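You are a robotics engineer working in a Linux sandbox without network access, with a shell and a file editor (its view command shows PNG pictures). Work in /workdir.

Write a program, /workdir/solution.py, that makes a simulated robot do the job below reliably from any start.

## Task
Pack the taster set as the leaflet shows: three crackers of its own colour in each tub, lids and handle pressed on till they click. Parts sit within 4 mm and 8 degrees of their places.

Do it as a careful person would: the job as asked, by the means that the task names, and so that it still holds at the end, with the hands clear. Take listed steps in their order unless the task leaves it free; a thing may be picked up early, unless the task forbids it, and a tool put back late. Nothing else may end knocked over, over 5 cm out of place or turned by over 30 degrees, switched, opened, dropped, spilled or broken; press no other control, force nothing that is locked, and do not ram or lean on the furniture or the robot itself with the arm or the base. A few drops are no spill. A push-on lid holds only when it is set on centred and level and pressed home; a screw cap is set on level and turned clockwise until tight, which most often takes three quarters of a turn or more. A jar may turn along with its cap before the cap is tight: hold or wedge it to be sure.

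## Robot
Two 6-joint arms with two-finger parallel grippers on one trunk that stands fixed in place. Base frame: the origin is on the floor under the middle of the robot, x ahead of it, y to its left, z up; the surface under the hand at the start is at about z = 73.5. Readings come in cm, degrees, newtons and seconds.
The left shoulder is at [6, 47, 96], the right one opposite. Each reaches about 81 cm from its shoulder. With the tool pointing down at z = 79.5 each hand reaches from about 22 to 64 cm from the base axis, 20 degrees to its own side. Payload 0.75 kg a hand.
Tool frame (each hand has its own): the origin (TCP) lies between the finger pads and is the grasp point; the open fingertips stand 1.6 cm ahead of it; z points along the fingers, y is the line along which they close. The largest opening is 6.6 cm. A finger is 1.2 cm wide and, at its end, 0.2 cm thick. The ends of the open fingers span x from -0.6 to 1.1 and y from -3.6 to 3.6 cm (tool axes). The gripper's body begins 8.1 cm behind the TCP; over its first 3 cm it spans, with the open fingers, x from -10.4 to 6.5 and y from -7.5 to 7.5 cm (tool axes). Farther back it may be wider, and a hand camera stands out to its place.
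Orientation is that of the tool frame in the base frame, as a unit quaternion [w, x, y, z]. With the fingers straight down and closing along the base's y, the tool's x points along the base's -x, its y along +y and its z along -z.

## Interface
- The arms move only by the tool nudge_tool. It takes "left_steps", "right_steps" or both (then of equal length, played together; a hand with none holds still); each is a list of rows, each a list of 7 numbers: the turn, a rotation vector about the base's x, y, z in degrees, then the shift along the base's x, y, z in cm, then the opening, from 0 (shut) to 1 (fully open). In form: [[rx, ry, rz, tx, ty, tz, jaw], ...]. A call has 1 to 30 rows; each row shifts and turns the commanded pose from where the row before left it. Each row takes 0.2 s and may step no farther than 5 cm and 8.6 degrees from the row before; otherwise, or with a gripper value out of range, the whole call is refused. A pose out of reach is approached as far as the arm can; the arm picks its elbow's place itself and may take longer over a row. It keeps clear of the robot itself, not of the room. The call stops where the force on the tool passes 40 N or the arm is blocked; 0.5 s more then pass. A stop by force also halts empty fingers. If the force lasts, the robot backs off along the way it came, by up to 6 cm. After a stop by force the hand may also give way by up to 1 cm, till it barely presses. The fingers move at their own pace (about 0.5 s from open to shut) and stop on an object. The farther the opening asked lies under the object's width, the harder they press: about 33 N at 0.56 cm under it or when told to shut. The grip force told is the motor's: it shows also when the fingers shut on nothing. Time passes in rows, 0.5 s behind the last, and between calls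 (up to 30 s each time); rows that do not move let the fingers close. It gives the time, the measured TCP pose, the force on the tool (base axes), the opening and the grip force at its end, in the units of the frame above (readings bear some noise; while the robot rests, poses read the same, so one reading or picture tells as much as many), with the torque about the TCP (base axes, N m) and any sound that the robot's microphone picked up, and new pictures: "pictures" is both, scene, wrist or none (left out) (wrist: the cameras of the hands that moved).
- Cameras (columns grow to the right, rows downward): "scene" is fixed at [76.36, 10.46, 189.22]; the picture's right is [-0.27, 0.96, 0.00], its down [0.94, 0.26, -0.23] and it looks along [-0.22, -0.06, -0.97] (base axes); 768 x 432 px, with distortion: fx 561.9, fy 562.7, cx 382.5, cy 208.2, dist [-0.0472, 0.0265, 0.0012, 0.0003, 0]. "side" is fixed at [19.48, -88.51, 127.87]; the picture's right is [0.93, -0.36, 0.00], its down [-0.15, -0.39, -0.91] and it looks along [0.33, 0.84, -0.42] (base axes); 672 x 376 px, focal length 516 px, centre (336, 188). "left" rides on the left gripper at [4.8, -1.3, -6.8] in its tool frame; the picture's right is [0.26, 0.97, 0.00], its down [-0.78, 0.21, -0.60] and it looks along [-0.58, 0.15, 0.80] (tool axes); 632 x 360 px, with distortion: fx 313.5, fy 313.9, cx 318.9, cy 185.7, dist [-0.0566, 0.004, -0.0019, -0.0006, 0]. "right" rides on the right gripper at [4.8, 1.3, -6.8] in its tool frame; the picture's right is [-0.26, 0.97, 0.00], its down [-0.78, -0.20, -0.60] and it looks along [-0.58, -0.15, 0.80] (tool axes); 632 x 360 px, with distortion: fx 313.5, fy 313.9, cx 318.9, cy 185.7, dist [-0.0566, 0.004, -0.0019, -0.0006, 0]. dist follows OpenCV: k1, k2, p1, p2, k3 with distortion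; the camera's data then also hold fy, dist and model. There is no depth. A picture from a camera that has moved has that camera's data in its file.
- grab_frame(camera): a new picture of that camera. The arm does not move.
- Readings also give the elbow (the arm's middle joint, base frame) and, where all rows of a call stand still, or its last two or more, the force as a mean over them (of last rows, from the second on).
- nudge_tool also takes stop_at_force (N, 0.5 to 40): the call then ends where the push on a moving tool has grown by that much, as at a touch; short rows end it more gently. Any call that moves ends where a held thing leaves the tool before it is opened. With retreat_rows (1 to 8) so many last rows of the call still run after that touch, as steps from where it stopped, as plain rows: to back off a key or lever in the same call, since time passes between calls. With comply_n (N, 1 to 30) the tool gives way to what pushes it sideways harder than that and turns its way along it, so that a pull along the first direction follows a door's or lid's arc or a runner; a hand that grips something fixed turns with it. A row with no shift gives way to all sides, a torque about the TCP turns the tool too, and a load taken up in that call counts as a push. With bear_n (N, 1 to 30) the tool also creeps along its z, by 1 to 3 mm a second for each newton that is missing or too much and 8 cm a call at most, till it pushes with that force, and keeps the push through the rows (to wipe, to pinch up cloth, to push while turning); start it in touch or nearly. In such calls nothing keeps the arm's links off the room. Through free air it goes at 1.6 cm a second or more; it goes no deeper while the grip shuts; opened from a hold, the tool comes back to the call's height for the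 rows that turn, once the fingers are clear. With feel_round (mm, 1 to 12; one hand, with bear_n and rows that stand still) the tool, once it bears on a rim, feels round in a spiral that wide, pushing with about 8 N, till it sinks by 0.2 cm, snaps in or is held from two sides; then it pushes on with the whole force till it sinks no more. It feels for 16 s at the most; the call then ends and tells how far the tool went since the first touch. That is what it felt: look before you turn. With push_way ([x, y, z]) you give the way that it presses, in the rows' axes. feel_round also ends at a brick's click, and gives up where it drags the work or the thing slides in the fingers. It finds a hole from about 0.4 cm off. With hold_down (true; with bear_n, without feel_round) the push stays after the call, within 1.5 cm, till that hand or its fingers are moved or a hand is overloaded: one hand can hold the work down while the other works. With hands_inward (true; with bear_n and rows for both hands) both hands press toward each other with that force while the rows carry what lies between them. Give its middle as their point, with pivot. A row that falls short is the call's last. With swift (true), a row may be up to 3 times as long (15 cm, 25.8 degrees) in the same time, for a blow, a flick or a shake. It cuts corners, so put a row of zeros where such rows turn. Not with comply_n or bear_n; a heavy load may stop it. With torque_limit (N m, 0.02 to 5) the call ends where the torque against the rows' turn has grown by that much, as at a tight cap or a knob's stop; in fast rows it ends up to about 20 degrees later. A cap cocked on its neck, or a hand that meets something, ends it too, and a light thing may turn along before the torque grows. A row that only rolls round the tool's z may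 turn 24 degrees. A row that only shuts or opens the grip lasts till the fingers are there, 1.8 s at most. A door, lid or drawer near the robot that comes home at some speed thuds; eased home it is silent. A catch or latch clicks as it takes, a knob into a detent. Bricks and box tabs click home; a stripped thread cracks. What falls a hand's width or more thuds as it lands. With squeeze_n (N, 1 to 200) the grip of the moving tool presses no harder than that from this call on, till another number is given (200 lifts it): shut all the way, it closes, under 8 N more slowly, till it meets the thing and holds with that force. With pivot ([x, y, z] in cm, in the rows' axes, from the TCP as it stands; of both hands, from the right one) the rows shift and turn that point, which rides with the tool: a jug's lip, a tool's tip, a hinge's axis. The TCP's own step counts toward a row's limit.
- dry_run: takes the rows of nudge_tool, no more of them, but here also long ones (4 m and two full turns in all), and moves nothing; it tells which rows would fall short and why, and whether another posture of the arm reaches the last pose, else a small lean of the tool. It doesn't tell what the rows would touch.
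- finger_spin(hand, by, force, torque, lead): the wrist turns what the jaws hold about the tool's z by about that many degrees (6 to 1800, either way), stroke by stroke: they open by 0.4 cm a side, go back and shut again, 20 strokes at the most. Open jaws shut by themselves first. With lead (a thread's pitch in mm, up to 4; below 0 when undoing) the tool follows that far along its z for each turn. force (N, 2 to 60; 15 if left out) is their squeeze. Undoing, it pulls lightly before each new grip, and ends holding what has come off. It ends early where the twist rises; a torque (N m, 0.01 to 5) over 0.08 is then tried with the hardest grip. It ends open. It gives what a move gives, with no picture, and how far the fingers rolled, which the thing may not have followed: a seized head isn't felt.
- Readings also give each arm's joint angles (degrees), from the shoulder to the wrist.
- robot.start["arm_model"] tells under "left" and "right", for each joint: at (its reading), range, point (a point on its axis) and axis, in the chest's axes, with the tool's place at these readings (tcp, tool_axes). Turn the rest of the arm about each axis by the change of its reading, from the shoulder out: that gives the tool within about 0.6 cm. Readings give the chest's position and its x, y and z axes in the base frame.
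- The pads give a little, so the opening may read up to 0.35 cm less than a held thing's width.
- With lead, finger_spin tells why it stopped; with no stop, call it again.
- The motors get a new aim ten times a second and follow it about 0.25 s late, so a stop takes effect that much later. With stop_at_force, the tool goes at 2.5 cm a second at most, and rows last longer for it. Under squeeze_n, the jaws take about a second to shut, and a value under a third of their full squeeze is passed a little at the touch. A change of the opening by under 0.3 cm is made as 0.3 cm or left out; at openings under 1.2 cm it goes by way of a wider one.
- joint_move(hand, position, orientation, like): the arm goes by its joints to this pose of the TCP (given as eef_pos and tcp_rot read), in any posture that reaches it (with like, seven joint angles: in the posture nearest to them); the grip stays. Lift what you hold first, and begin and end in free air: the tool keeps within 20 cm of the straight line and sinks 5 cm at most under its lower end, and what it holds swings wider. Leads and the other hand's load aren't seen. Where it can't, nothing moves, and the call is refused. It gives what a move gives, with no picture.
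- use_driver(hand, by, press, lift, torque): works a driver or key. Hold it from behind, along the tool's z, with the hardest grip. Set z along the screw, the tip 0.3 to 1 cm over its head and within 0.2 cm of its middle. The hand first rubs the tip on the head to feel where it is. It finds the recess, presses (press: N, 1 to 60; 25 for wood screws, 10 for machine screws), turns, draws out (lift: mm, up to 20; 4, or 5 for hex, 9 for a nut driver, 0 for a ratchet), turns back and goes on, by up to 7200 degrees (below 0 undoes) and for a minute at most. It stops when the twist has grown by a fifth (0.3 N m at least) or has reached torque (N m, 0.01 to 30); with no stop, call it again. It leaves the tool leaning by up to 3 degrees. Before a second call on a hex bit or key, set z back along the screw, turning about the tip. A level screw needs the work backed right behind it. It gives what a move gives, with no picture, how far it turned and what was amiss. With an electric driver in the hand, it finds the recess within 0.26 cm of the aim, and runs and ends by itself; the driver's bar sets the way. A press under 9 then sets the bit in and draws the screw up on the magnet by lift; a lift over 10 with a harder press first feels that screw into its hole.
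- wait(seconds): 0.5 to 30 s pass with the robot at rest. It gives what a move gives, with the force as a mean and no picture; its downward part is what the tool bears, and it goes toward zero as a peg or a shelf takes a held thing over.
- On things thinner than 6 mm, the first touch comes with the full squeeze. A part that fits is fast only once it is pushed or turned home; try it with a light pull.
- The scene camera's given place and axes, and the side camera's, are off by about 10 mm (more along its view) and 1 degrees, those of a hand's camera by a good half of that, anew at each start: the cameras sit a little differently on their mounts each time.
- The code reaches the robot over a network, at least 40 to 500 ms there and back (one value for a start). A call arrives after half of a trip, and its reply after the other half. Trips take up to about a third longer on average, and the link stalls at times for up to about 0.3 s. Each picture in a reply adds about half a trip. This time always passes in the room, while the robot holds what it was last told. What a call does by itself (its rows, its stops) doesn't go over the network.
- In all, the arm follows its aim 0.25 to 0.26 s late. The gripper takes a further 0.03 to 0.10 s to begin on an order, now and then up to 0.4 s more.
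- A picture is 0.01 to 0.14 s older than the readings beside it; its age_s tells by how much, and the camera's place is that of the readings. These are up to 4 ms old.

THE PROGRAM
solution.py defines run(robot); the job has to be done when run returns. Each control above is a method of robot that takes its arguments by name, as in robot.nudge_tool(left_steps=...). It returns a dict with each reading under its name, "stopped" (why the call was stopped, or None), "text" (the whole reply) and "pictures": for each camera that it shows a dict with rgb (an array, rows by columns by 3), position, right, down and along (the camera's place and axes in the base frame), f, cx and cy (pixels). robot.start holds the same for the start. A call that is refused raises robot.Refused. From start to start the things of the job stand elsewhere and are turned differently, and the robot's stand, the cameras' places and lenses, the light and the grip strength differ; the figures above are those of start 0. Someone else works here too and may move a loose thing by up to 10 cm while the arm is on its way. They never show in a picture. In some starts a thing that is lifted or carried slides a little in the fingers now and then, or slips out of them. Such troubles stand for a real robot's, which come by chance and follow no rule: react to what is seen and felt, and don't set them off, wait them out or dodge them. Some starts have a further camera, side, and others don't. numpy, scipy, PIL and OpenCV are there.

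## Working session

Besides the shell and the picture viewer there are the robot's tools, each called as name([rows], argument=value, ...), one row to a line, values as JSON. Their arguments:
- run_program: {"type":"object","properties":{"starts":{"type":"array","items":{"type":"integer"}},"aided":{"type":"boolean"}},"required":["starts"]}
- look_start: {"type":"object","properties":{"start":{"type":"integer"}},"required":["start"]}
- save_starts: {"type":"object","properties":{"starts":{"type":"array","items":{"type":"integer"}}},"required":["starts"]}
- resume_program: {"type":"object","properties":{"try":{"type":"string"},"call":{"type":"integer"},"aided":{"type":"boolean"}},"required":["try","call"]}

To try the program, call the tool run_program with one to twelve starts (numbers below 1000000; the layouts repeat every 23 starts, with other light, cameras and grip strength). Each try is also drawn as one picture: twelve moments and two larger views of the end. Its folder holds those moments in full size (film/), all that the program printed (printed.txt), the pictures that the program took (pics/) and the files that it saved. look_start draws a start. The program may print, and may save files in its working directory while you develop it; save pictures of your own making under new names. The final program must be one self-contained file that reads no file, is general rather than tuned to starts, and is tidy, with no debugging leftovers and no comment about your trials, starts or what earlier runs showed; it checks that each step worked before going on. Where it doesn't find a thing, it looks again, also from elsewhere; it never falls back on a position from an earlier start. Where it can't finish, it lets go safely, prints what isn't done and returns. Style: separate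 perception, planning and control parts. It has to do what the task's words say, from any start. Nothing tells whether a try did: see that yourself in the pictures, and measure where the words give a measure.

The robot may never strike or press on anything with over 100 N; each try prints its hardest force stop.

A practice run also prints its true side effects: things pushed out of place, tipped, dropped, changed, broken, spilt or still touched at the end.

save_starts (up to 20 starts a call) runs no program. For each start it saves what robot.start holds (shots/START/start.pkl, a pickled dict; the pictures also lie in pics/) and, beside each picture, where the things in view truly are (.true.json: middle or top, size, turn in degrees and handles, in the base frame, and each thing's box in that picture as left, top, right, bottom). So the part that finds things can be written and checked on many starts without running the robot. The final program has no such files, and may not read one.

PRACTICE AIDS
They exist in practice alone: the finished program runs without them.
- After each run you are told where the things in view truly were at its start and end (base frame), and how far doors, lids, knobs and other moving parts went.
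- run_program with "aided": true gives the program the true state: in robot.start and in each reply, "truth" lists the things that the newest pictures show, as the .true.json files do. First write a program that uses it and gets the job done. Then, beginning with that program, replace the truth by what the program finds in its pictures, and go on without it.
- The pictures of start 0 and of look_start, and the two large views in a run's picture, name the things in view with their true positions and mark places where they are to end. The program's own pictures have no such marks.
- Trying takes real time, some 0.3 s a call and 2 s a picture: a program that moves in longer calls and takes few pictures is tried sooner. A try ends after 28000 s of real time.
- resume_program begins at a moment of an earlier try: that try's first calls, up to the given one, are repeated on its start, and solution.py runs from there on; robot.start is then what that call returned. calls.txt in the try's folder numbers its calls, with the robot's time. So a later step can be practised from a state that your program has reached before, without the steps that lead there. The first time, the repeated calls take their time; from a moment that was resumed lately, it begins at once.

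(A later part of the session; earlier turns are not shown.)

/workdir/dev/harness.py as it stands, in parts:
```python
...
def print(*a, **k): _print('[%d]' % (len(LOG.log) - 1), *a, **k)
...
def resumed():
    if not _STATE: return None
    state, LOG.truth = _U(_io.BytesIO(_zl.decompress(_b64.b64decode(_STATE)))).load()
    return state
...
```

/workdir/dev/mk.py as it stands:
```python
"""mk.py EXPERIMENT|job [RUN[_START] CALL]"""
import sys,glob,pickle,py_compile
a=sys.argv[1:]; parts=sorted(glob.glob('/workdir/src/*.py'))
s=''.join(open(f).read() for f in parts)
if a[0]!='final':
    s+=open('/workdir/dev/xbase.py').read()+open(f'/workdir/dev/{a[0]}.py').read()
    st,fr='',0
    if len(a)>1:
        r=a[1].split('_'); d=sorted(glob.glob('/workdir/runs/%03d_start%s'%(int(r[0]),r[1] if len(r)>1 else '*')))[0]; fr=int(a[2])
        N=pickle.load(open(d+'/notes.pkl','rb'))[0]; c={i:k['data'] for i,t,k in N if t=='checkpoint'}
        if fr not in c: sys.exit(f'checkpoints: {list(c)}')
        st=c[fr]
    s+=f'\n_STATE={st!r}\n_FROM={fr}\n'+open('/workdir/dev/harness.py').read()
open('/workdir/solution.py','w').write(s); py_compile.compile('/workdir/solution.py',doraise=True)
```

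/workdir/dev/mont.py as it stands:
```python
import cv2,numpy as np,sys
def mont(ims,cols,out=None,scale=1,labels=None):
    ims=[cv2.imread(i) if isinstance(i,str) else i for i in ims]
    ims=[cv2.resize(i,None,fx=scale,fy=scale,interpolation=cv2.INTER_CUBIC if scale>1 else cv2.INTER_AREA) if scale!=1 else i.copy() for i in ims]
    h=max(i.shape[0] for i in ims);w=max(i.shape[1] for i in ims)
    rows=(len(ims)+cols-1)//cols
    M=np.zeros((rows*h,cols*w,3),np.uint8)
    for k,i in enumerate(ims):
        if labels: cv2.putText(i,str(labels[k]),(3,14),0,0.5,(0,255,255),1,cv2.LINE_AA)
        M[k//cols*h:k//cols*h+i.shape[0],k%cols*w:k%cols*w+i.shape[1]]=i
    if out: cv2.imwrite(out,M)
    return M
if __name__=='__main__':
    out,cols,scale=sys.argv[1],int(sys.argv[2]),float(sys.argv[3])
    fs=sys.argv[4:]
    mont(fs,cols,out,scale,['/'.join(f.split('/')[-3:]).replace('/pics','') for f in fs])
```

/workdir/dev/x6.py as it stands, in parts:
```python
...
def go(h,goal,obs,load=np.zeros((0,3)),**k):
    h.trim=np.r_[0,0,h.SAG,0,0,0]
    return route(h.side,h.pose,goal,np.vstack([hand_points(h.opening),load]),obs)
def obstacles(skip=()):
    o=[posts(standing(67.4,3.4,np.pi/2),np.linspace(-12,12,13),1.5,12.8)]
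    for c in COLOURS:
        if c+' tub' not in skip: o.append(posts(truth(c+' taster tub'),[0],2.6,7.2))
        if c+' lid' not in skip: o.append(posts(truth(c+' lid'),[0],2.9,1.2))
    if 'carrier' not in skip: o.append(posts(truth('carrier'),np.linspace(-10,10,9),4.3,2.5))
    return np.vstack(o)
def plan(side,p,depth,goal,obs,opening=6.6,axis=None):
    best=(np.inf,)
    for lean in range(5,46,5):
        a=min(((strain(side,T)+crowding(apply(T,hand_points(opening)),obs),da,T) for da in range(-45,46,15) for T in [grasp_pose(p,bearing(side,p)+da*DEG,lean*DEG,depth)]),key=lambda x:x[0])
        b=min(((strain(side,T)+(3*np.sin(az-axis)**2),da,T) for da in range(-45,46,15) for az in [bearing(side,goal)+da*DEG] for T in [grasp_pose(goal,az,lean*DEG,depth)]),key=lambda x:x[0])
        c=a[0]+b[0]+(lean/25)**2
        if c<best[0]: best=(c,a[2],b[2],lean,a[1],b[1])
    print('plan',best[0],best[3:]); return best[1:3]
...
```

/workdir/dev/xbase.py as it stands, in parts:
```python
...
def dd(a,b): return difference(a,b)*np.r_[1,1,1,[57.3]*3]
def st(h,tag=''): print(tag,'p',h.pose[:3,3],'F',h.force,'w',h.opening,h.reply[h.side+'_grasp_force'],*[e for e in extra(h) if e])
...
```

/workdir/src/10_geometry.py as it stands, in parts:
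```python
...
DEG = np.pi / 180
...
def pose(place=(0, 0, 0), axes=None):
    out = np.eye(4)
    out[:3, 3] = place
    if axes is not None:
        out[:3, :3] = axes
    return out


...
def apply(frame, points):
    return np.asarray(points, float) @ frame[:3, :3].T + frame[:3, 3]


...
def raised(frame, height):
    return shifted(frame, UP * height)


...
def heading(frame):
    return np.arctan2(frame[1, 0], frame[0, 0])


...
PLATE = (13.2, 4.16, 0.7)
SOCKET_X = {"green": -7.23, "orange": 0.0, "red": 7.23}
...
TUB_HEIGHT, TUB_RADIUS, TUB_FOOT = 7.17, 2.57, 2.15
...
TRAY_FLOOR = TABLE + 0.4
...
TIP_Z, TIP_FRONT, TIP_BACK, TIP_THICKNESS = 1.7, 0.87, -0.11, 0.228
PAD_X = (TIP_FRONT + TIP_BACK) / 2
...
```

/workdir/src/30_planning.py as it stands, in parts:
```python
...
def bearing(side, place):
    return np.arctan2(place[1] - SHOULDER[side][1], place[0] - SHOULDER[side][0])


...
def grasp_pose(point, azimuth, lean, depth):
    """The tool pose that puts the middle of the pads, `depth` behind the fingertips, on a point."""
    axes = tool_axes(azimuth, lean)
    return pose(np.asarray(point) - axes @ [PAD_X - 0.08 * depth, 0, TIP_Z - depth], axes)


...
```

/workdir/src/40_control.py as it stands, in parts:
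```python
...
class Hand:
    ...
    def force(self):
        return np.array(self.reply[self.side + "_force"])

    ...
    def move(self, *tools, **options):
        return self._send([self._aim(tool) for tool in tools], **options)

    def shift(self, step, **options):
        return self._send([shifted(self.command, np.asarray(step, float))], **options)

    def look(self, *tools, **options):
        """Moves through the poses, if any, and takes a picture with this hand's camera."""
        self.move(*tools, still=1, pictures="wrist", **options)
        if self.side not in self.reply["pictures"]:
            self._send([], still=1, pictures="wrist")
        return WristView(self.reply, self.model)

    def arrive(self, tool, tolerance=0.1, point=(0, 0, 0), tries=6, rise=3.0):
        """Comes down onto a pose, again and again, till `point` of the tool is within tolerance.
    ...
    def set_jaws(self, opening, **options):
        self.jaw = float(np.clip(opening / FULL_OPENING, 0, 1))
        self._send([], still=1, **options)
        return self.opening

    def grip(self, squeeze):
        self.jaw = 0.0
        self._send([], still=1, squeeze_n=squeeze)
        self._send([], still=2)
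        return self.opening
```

```bash
cd /workdir; grep -v "T .* cracker .*74.7" runs/014_start15/printed.txt | head -60;  python dev/lg.py 14 v/a.png 4 .75 231-430
```

```text
[230] plan 0.17868814564561558 (5, 0, -30)
[235] arrive [0.   0.11 0.  ]
[238] grip p [47.07 38.04 75.74] F [-1.6 -0.1  5.5] w 2.7 4.6
[242] arrive [ 0.03  0.02 -0.04]
[243] in p [28.79  6.69 82.39] F [ 0.7 -1.   5.1] w 2.7 4.5
[244] rel p [28.77  6.71 82.24] F [ 2.5 -2.4  3.4] w 3.12 0.1
[247]    T red wheel cracker [29.3, 7.0, 77.1] yaw 51.0 tilt 0 [76.2, 77.9]
[247]    T red wheel cracker [28.7, 6.4, 75.4] yaw -80.0 tilt 0 [74.6, 76.3]
[247]    T red taster tub [28.7, 6.7, 77.8] yaw 100.0 tilt 0 [74.2, 81.4]
[247] plan 0.17244149581180046 (5, 0, -15)
[251] arrive [-0.06  0.11 -0.12]
[254] grip p [52.25 35.5  75.68] F [ 2.  -1.1  3.9] w 2.74 3.5
[257] arrive [-0.07  0.01  0.09]
[258] in p [28.71 -0.62 82.42] F [ 0.2 -2.3  4.7] w 2.74 3.3
[259] rel p [28.72 -0.62 82.4 ] F [-0.2  0.9  3.7] w 3.12 0.0
[262]    T orange wheel cracker [29.0, -0.4, 75.4] yaw -157.0 tilt 0 [74.6, 76.2]
[262]    T orange wheel cracker [29.2, -0.4, 77.1] yaw 10.0 tilt 0 [76.2, 77.9]
[262]    T orange taster tub [28.7, -0.5, 77.8] yaw -83.0 tilt 0 [74.2, 81.4]
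[262] plan 0.17868814564561558 (5, 0, -30)
[269] arrive [-0.01  0.03 -0.  ]
[272] grip p [54.18 27.53 75.9 ] F [-2.9  1.2  4. ] w 2.77 5.2
[276] arrive [-0.1 -0.  -0.1]
[277] in p [28.7   6.6  82.36] F [ 0.7 -0.4  4.6] w 2.77 5.5
[278] rel p [28.68  6.62 82.26] F [ 0.9 -0.3  4.4] w 3.15 0.1
[281]    T red wheel cracker [29.2, 7.0, 77.1] yaw 51.0 tilt 0 [76.2, 77.9]
[281]    T red wheel cracker [28.7, 6.4, 75.4] yaw -80.0 tilt 0 [74.6, 76.2]
[281]    T red wheel cracker [28.7, 6.8, 78.7] yaw 72.0 tilt 0 [77.9, 79.5]
[281]    T red taster tub [28.8, 6.7, 77.8] yaw 100.0 tilt 0 [74.2, 81.4]
[281] plan 0.17244149581180046 (5, 0, -15)
[287] arrive [-0.05  0.   -0.07]
[290] grip p [51.55 22.86 75.78] F [-8.6  3.7  3.4] w 2.74 4.1
[293] arrive [-0.07  0.01 -0.03]
[294] in p [28.78 -0.48 82.35] F [ 0.9 -0.8  3.4] w 2.74 4.3
[295] rel p [28.77 -0.48 82.21] F [-1.2  1.6  4.3] w 3.12 0.0
[298]    T orange wheel cracker [29.0, -0.5, 75.4] yaw -158.0 tilt 0 [74.6, 76.2]
[298]    T orange wheel cracker [29.3, -0.2, 77.1] yaw 5.0 tilt 0 [76.2, 77.9]
[298]    T orange wheel cracker [27.9, -0.9, 78.5] yaw -27.0 tilt 49 [76.4, 80.6]
[298]    T orange taster tub [28.7, -0.5, 77.8] yaw -84.0 tilt 0 [74.2, 81.4]
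[299] CHECKPOINT 
[300] tub 164 0.9371428571428572 [-0.04  0.05  0.17  0.3  -0.4  -0.  ]
[300] plan 0.4759798808553768 (15, 0, 15)
[301] red fit 43 1.0 [-0.09  0.15  0.   -0.   -0.    0.  ]
[303] arrive [ 0.01 -0.05  0.06]
[304] [-0.03 -0.08  0.13 -0.05 -0.19 -0.01]
[306] grip p [45.48 -9.77 75.52] F [-1.5 -2.9  5.9] w 5.62 15.0
[307] held 57 1.0 [-0.01  0.08 -0.04  0.37  0.08 -0.  ]
[307]    T red taster lid [30.1, 6.7, 85.8] yaw 2.0 tilt 1 [85.2, 86.5]
[311] arrive [0.03 0.04 0.1 ]
[312]    T red taster lid [28.9, 6.9, 82.9] yaw 4.0 tilt 0 [82.3, 83.5]
[312]    T red taster tub [28.8, 6.7, 77.8] yaw 100.0 tilt 0 [74.2, 81.4]
[312] CHECKPOINT 
[313] down [ 0.01 -0.02  0.25] [-1.4 -1.6  2.9] ([], {})
[314] down [0.06 0.04 0.15] [0.7 1.4 3.7] ([], {})
[315] down [ 0.03  0.03 -0.14] [0.4 0.1 4.5] ([], {})
[316]    T red taster lid [28.9, 6.9, 81.8] yaw 4.0 tilt 0 [81.2, 82.4]
[317] down [ 0.01 -0.05 -0.41] [0.6 0.7 4.6] ([], {})
[318] down [-0.02 -0.1  -0.67] [-0.6 -2.   3.4] ([], {})
[319] down [-0.   -0.06 -0.72] [-1.  -2.6  5.6] ([], {})
[320]    T red taster lid [28.8, 6.8, 81.3] yaw 4.0 tilt 0 [80.7, 81.9]
[321] down [ 0.01  0.01 -0.76] [-2.1 -7.   8.5] ([], {})
['247 left', '262 left', '281 left', '298 left', '299 left', '300 right', '301 right', '307 right', '312 left', '316 left', '320 left', '324 left', '328 left', '332 right', '333 left']
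```

View /workdir/v/a.png

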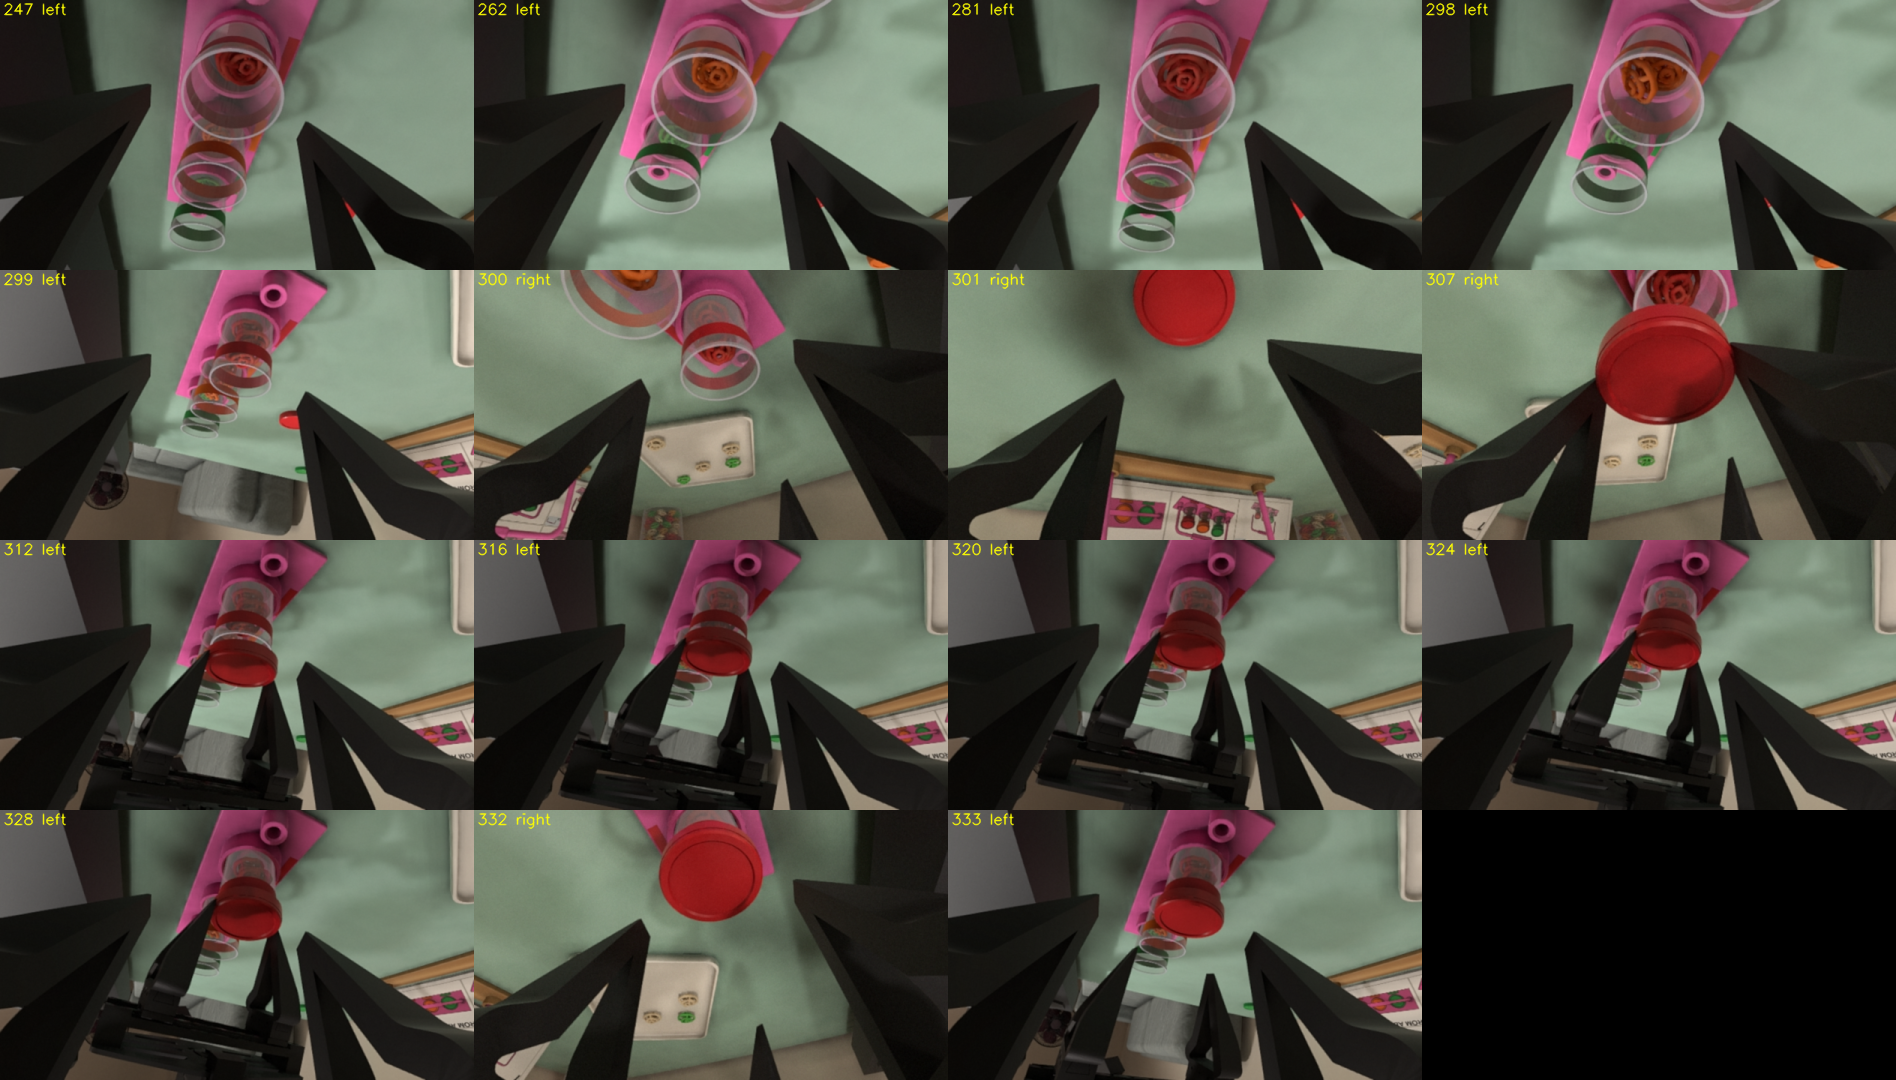

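```bash
cd /workdir; sed -n '1,/^def run/p' dev/x6.py | head -n -1 > dev/x8.py; cat >> dev/x8.py <<'E'
def tellin(col):
    print('   IN',[(t['centre'],t['tilt']) for t in LOG.newest if col in t['name'] and t['centre'][0]<33 and t['centre'][1]<14])
def run(robot):
    j=resumed(); R,L=j.hands['right'],j.hands['left']; C=j.cal.carrier
    h=L; col='green'; S=C@pose((SOCKET_X['red'],0,PLATE[2]+TUB_HEIGHT)); T2=grasp_pose(S[:3,3],bearing('left',S[:3,3]),5*DEG,0)
    h.move(*go(h,raised(T2,3),obstacles())); h.set_jaws(1.6); print('arrive',h.arrive(raised(T2,0),.08)); h.shift((0,0,-1.8),speed=.6)
    for k in range(8):
        h.shift((0,0,-.3)); print('probe',apply(h.pose,(PAD_X,0,TIP_Z))-S[:3,3],h.force)
        if h.force[2]>11: break
    h.look(); tellin('red'); h.shift((0,0,7),speed=1.5)
    for col,p,z,sq,dep in (('red',(47.0,37.7),1.15,4,2.2),('red',(46.7,25.6),1.0,4,2.2),('red',(53.8,27.5),1.25,4,2.0),('orange',(52.1,35.2),1.15,4,2.2),('orange',(39.2,23.0),.8,4,1.8),('orange',(51.4,22.7),1.15,4,2.0)):
        S=C@pose((SOCKET_X[col],0,PLATE[2]+TUB_HEIGHT)); p=np.r_[p,TRAY_FLOOR+z]+[0,.25,0]
        T,T2=plan('left',p,0,S[:3,3],obstacles(),4.4,heading(C))
        h.move(*go(h,raised(T,3),obstacles())); h.set_jaws(3.4); print('arrive',h.arrive(raised(T,2),.1)); h.shift((0,0,-2),speed=1); print(dd(h.pose,T)); h.grip(sq); st(h,'grip')
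        h.move(*go(h,raised(T2,4),obstacles()),speed=3); print('arrive',h.arrive(raised(T2,1.5),.08)); h.look(); st(h,'held'); tellin(col)
        if h.opening<.5: continue
        h.shift((0,0,-1.5-dep),speed=.6); print('in',apply(h.pose,(PAD_X,0,TIP_Z))-S[:3,3],h.force); h.set_jaws(h.opening+.4); st(h,'rel'); h.shift((0,0,5),speed=1.5); h.set_jaws(6.6); h.look(); tellin(col)
E
python dev/mk.py x8 13 168
```

```text
(no output)
```

resume_program(try="013_start15", call=168, aided=true)

```text
start 15: the program ran to its end; ended at 448 s after 104 calls; force stops 2, the hardest at 40 N; side effects: none; picture: runs/015_start15/film.png
truly, at the start (base frame, cm): pink tub carrier middle [45.3, 3.0, 74.7], turned 178.0 degrees; green taster tub middle [42.6, -25.7, 77.1], turned 43.0 degrees; green wheel cracker middle [44.6, 33.2, 74.7], turned -163.0 degrees; green wheel cracker middle [43.8, 20.2, 74.7], turned 109.0 degrees; green wheel cracker middle [56.7, 32.6, 74.7], turned -119.0 degrees; orange taster tub middle [50.4, -37.4, 77.1], turned -163.0 degrees; orange wheel cracker middle [39.2, 23.0, 74.7], turned -127.0 degrees; orange wheel cracker middle [52.1, 35.2, 74.7], turned 56.0 degrees; orange wheel cracker middle [51.4, 22.7, 74.7], turned 39.0 degrees; red taster tub middle [54.5, -26.7, 77.1], turned 42.0 degrees; red wheel cracker middle [47.0, 37.7, 74.7], turned 53.0 degrees; red wheel cracker middle [46.7, 25.6, 74.7], turned -45.0 degrees; red wheel cracker middle [53.8, 27.5, 74.7], turned 142.0 degrees; green taster lid middle [69.8, -39.4, 74.1], turned 50.0 degrees; orange taster lid middle [68.8, -17.4, 74.1], turned 1.0 degrees; red taster lid middle [45.6, -9.9, 74.1], turned -35.0 degrees
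truly, at the end (base frame, cm): pink tub carrier middle [28.5, 0.3, 74.7], turned 91.0 degrees; green taster tub middle [28.6, -6.8, 77.8], turned 103.0 degrees; green wheel cracker middle [42.1, 29.4, 74.7], turned 115.0 degrees; green wheel cracker middle [51.0, 26.5, 74.7], turned 89.0 degrees; green wheel cracker middle [56.8, 32.6, 74.7], turned -119.0 degrees; orange taster tub middle [28.5, 0.3, 77.8], turned -85.0 degrees; orange wheel cracker middle [28.8, -0.3, 75.8], turned -135.0 degrees; orange wheel cracker middle [52.1, 35.3, 74.7], turned 54.0 degrees; orange wheel cracker middle [51.7, 22.5, 74.7], turned 34.0 degrees; red taster tub middle [45.6, 21.4, 77.5], turned -129.0 degrees; red wheel cracker middle [45.1, 21.3, 75.1], turned 115.0 degrees; red wheel cracker middle [47.2, 29.0, 74.7], turned -35.0 degrees; red wheel cracker middle [28.6, 7.3, 75.0], turned 85.0 degrees; green taster lid middle [69.8, -39.4, 74.1], turned 50.0 degrees; orange taster lid middle [68.8, -17.4, 74.1], turned 1.0 degrees; red taster lid middle [45.6, -9.9, 74.1], turned -35.0 degrees
 ['stopped in row 1 (left hand): the force on the tool passed its limit at 40 N (the readings are from after the stop); the commanded pose is now the measured one'] {'stopped': 'stopped in row 1 (left hand): the force on the tool passed its limit at 40 N (the readings are from after the stop); the commanded pose is now the measured one', 'stopped in row 1 (left hand)': 'the force on the tool passed its limit at 40 N (the readings are from after the stop); the commanded pose is now the measured one'}
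[196]    IN [([28.9, 6.7, 81.8], 2), ([28.7, 7.1, 79.5], 2)]
[196] plan 0.17868814564561558 (5, 0, -30)
[200] arrive [inf inf inf]
[201] [ 1.23 -0.94  4.88 -1.73 -3.81 -0.64]
[203] grip p [47.62 25.02 79.73] F [0.8 0.1 4.1] w 0.0 4.3
[207] arrive [ 0.01 -0.05  0.06]
[208] held p [28.75  6.67 84.57] F [ 1.1 -0.1  4.4] w 0.0 4.3
[208]    IN []
[208] plan 0.3443954262434129 (5, 15, -30)
[212] arrive [-0.01  0.   -0.11]
[213] [-0.   -0.05 -0.05  0.02 -0.03 -0.  ]
[215] grip p [53.9  27.64 76.57] F [-3.4  0.9  3.6] w 2.81 3.8
[219] arrive [-0.02 -0.04 -0.08]
[220] held p [28.76  6.66 84.49] F [ 0.3 -1.   4.5] w 2.81 2.9
[220]    IN [([28.8, 6.5, 82.6], 1)]
[221] in [-0.11 -0.08 -1.99] [ 0.5 -0.8  4.5]
[222] rel p [28.65  6.64 81.06] F [ 0.1 -0.1  4.1] w 3.19 0.0
[225]    IN [([28.9, 6.7, 75.0], 0)]
[225] plan 0.17244149581180046 (5, 0, -15)
[230] arrive [ 0.04  0.08 -0.03]
[231] [ 0.03  0.03 -0.03  0.01  0.28 -0.01]
[233] grip p [52.4  35.41 76.76] F [0.7 0.1 6.9] w 2.51 5.0
[240] arrive [-0.04 -0.04 -0.02]
[241] held p [28.82 -0.56 84.52] F [ 1.2 -2.2  4.9] w 0.0 0.0
[241]    IN [([28.9, -0.3, 77.8], 0)]
[241] plan 0.17244149581180046 (5, 0, -15)
[246] arrive [0.07 0.   0.16]
[247] [ 0.   -0.05  0.05 -0.43  0.26 -0.27]
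[249] grip p [39.36 23.04 76.38] F [ 3.3 -1.8  6.5] w 2.89 6.1
[253] arrive [ 0.02 -0.01 -0.01]
[254] held p [28.85 -0.53 84.51] F [ 1.3 -1.5  4.3] w 2.89 5.7
[254]    IN [([28.9, -0.3, 77.8], 0), ([28.9, -0.4, 82.7], 0)]
[255] in [ 0.05 -0.25 -1.28] [ 1.7 -1.  10.3]
[256] rel p [28.92 -0.73 81.9 ] F [-0.7  2.2 11.7] w 2.77 0.1
[259]    IN [([28.5, 0.3, 77.8], 0), ([28.8, -0.3, 75.8], 129)]
[259] plan 0.4470303594731696 (5, 30, -15)
[264] arrive [-0.03 -0.02  0.  ]
[265] [ 0.02 -0.25  0.48 -0.49 -0.42 -0.42]
[267] grip p [51.5  22.57 76.88] F [ 4.8 -4.5  8.7] w 2.39 3.9
[271] arrive [-0.02 -0.07 -0.13]
[272] held p [28.85 -0.61 84.44] F [ 1.2 -0.5  4.7] w 0.0 24.8
[272]    IN [([28.5, 0.3, 77.8], 0), ([28.8, -0.3, 75.8], 129)]
[272] real s 234 cpu 1
```

```bash
cd /workdir; head -45 runs/015_start15/printed.txt;  python dev/lg.py 15 v/a.png 4 .75 169-430
```

```text
[172] arrive [ 0.03 -0.04  0.07]
[174] probe [-0.02 -0.07 -2.1 ] [ 0.5 -2.3  5. ]
[175] probe [-0.01 -0.08 -2.32] [ 0.6 -0.9  5.7]
[176] probe [ 0.01 -0.16 -2.44] [-1.2  0.3  8.5]
[177] probe [ 0.08 -0.25 -2.48] [-1.   2.2 12. ]
[178]    IN [([28.9, 6.6, 77.8], 0)]
[179] plan 0.17868814564561558 (5, 0, -30)
[184] arrive [ 0.    0.09 -0.03]
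[185] [ 0.01  0.04 -0.08  0.05 -0.16  0.07]
[187] grip p [47.22 37.84 76.55] F [ 3.2 -0.9  5.2] w 2.74 3.6
[190] arrive [-0.04  0.06 -0.02]
[191] held p [28.74  6.75 84.55] F [-0.2 -0.2  4.1] w 2.74 4.1
[191]    IN [([28.8, 6.8, 77.8], 0), ([28.8, 6.8, 82.6], 1)]
[192] in [ 0.07 -0.39 -1.51] [-1.8  1.6 14.5]
[193] rel p [28.87  6.28 81.74] F [-2.5  4.6  2.7] w 2.62 0.0 ['stopped in row 1 (left hand): the force on the tool passed its limit at 40 N (the readings are from after the stop); the commanded pose is now the measured one'] {'stopped': 'stopped in row 1 (left hand): the force on the tool passed its limit at 40 N (the readings are from after the stop); the commanded pose is now the measured one', 'stopped in row 1 (left hand)': 'the force on the tool passed its limit at 40 N (the readings are from after the stop); the commanded pose is now the measured one'}
[196]    IN [([28.9, 6.7, 81.8], 2), ([28.7, 7.1, 79.5], 2)]
[196] plan 0.17868814564561558 (5, 0, -30)
[200] arrive [inf inf inf]
[201] [ 1.23 -0.94  4.88 -1.73 -3.81 -0.64]
[203] grip p [47.62 25.02 79.73] F [0.8 0.1 4.1] w 0.0 4.3
[207] arrive [ 0.01 -0.05  0.06]
[208] held p [28.75  6.67 84.57] F [ 1.1 -0.1  4.4] w 0.0 4.3
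[208]    IN []
[208] plan 0.3443954262434129 (5, 15, -30)
[212] arrive [-0.01  0.   -0.11]
[213] [-0.   -0.05 -0.05  0.02 -0.03 -0.  ]
[215] grip p [53.9  27.64 76.57] F [-3.4  0.9  3.6] w 2.81 3.8
[219] arrive [-0.02 -0.04 -0.08]
[220] held p [28.76  6.66 84.49] F [ 0.3 -1.   4.5] w 2.81 2.9
[220]    IN [([28.8, 6.5, 82.6], 1)]
[221] in [-0.11 -0.08 -1.99] [ 0.5 -0.8  4.5]
[222] rel p [28.65  6.64 81.06] F [ 0.1 -0.1  4.1] w 3.19 0.0
[225]    IN [([28.9, 6.7, 75.0], 0)]
[225] plan 0.17244149581180046 (5, 0, -15)
[230] arrive [ 0.04  0.08 -0.03]
[231] [ 0.03  0.03 -0.03  0.01  0.28 -0.01]
[233] grip p [52.4  35.41 76.76] F [0.7 0.1 6.9] w 2.51 5.0
[240] arrive [-0.04 -0.04 -0.02]
[241] held p [28.82 -0.56 84.52] F [ 1.2 -2.2  4.9] w 0.0 0.0
[241]    IN [([28.9, -0.3, 77.8], 0)]
[241] plan 0.17244149581180046 (5, 0, -15)
[246] arrive [0.07 0.   0.16]
[247] [ 0.   -0.05  0.05 -0.43  0.26 -0.27]
[249] grip p [39.36 23.04 76.38] F [ 3.3 -1.8  6.5] w 2.89 6.1
[253] arrive [ 0.02 -0.01 -0.01]
['178 left', '191 left', '196 left', '208 left', '220 left', '225 left', '241 left', '254 left', '259 left', '272 left']
```

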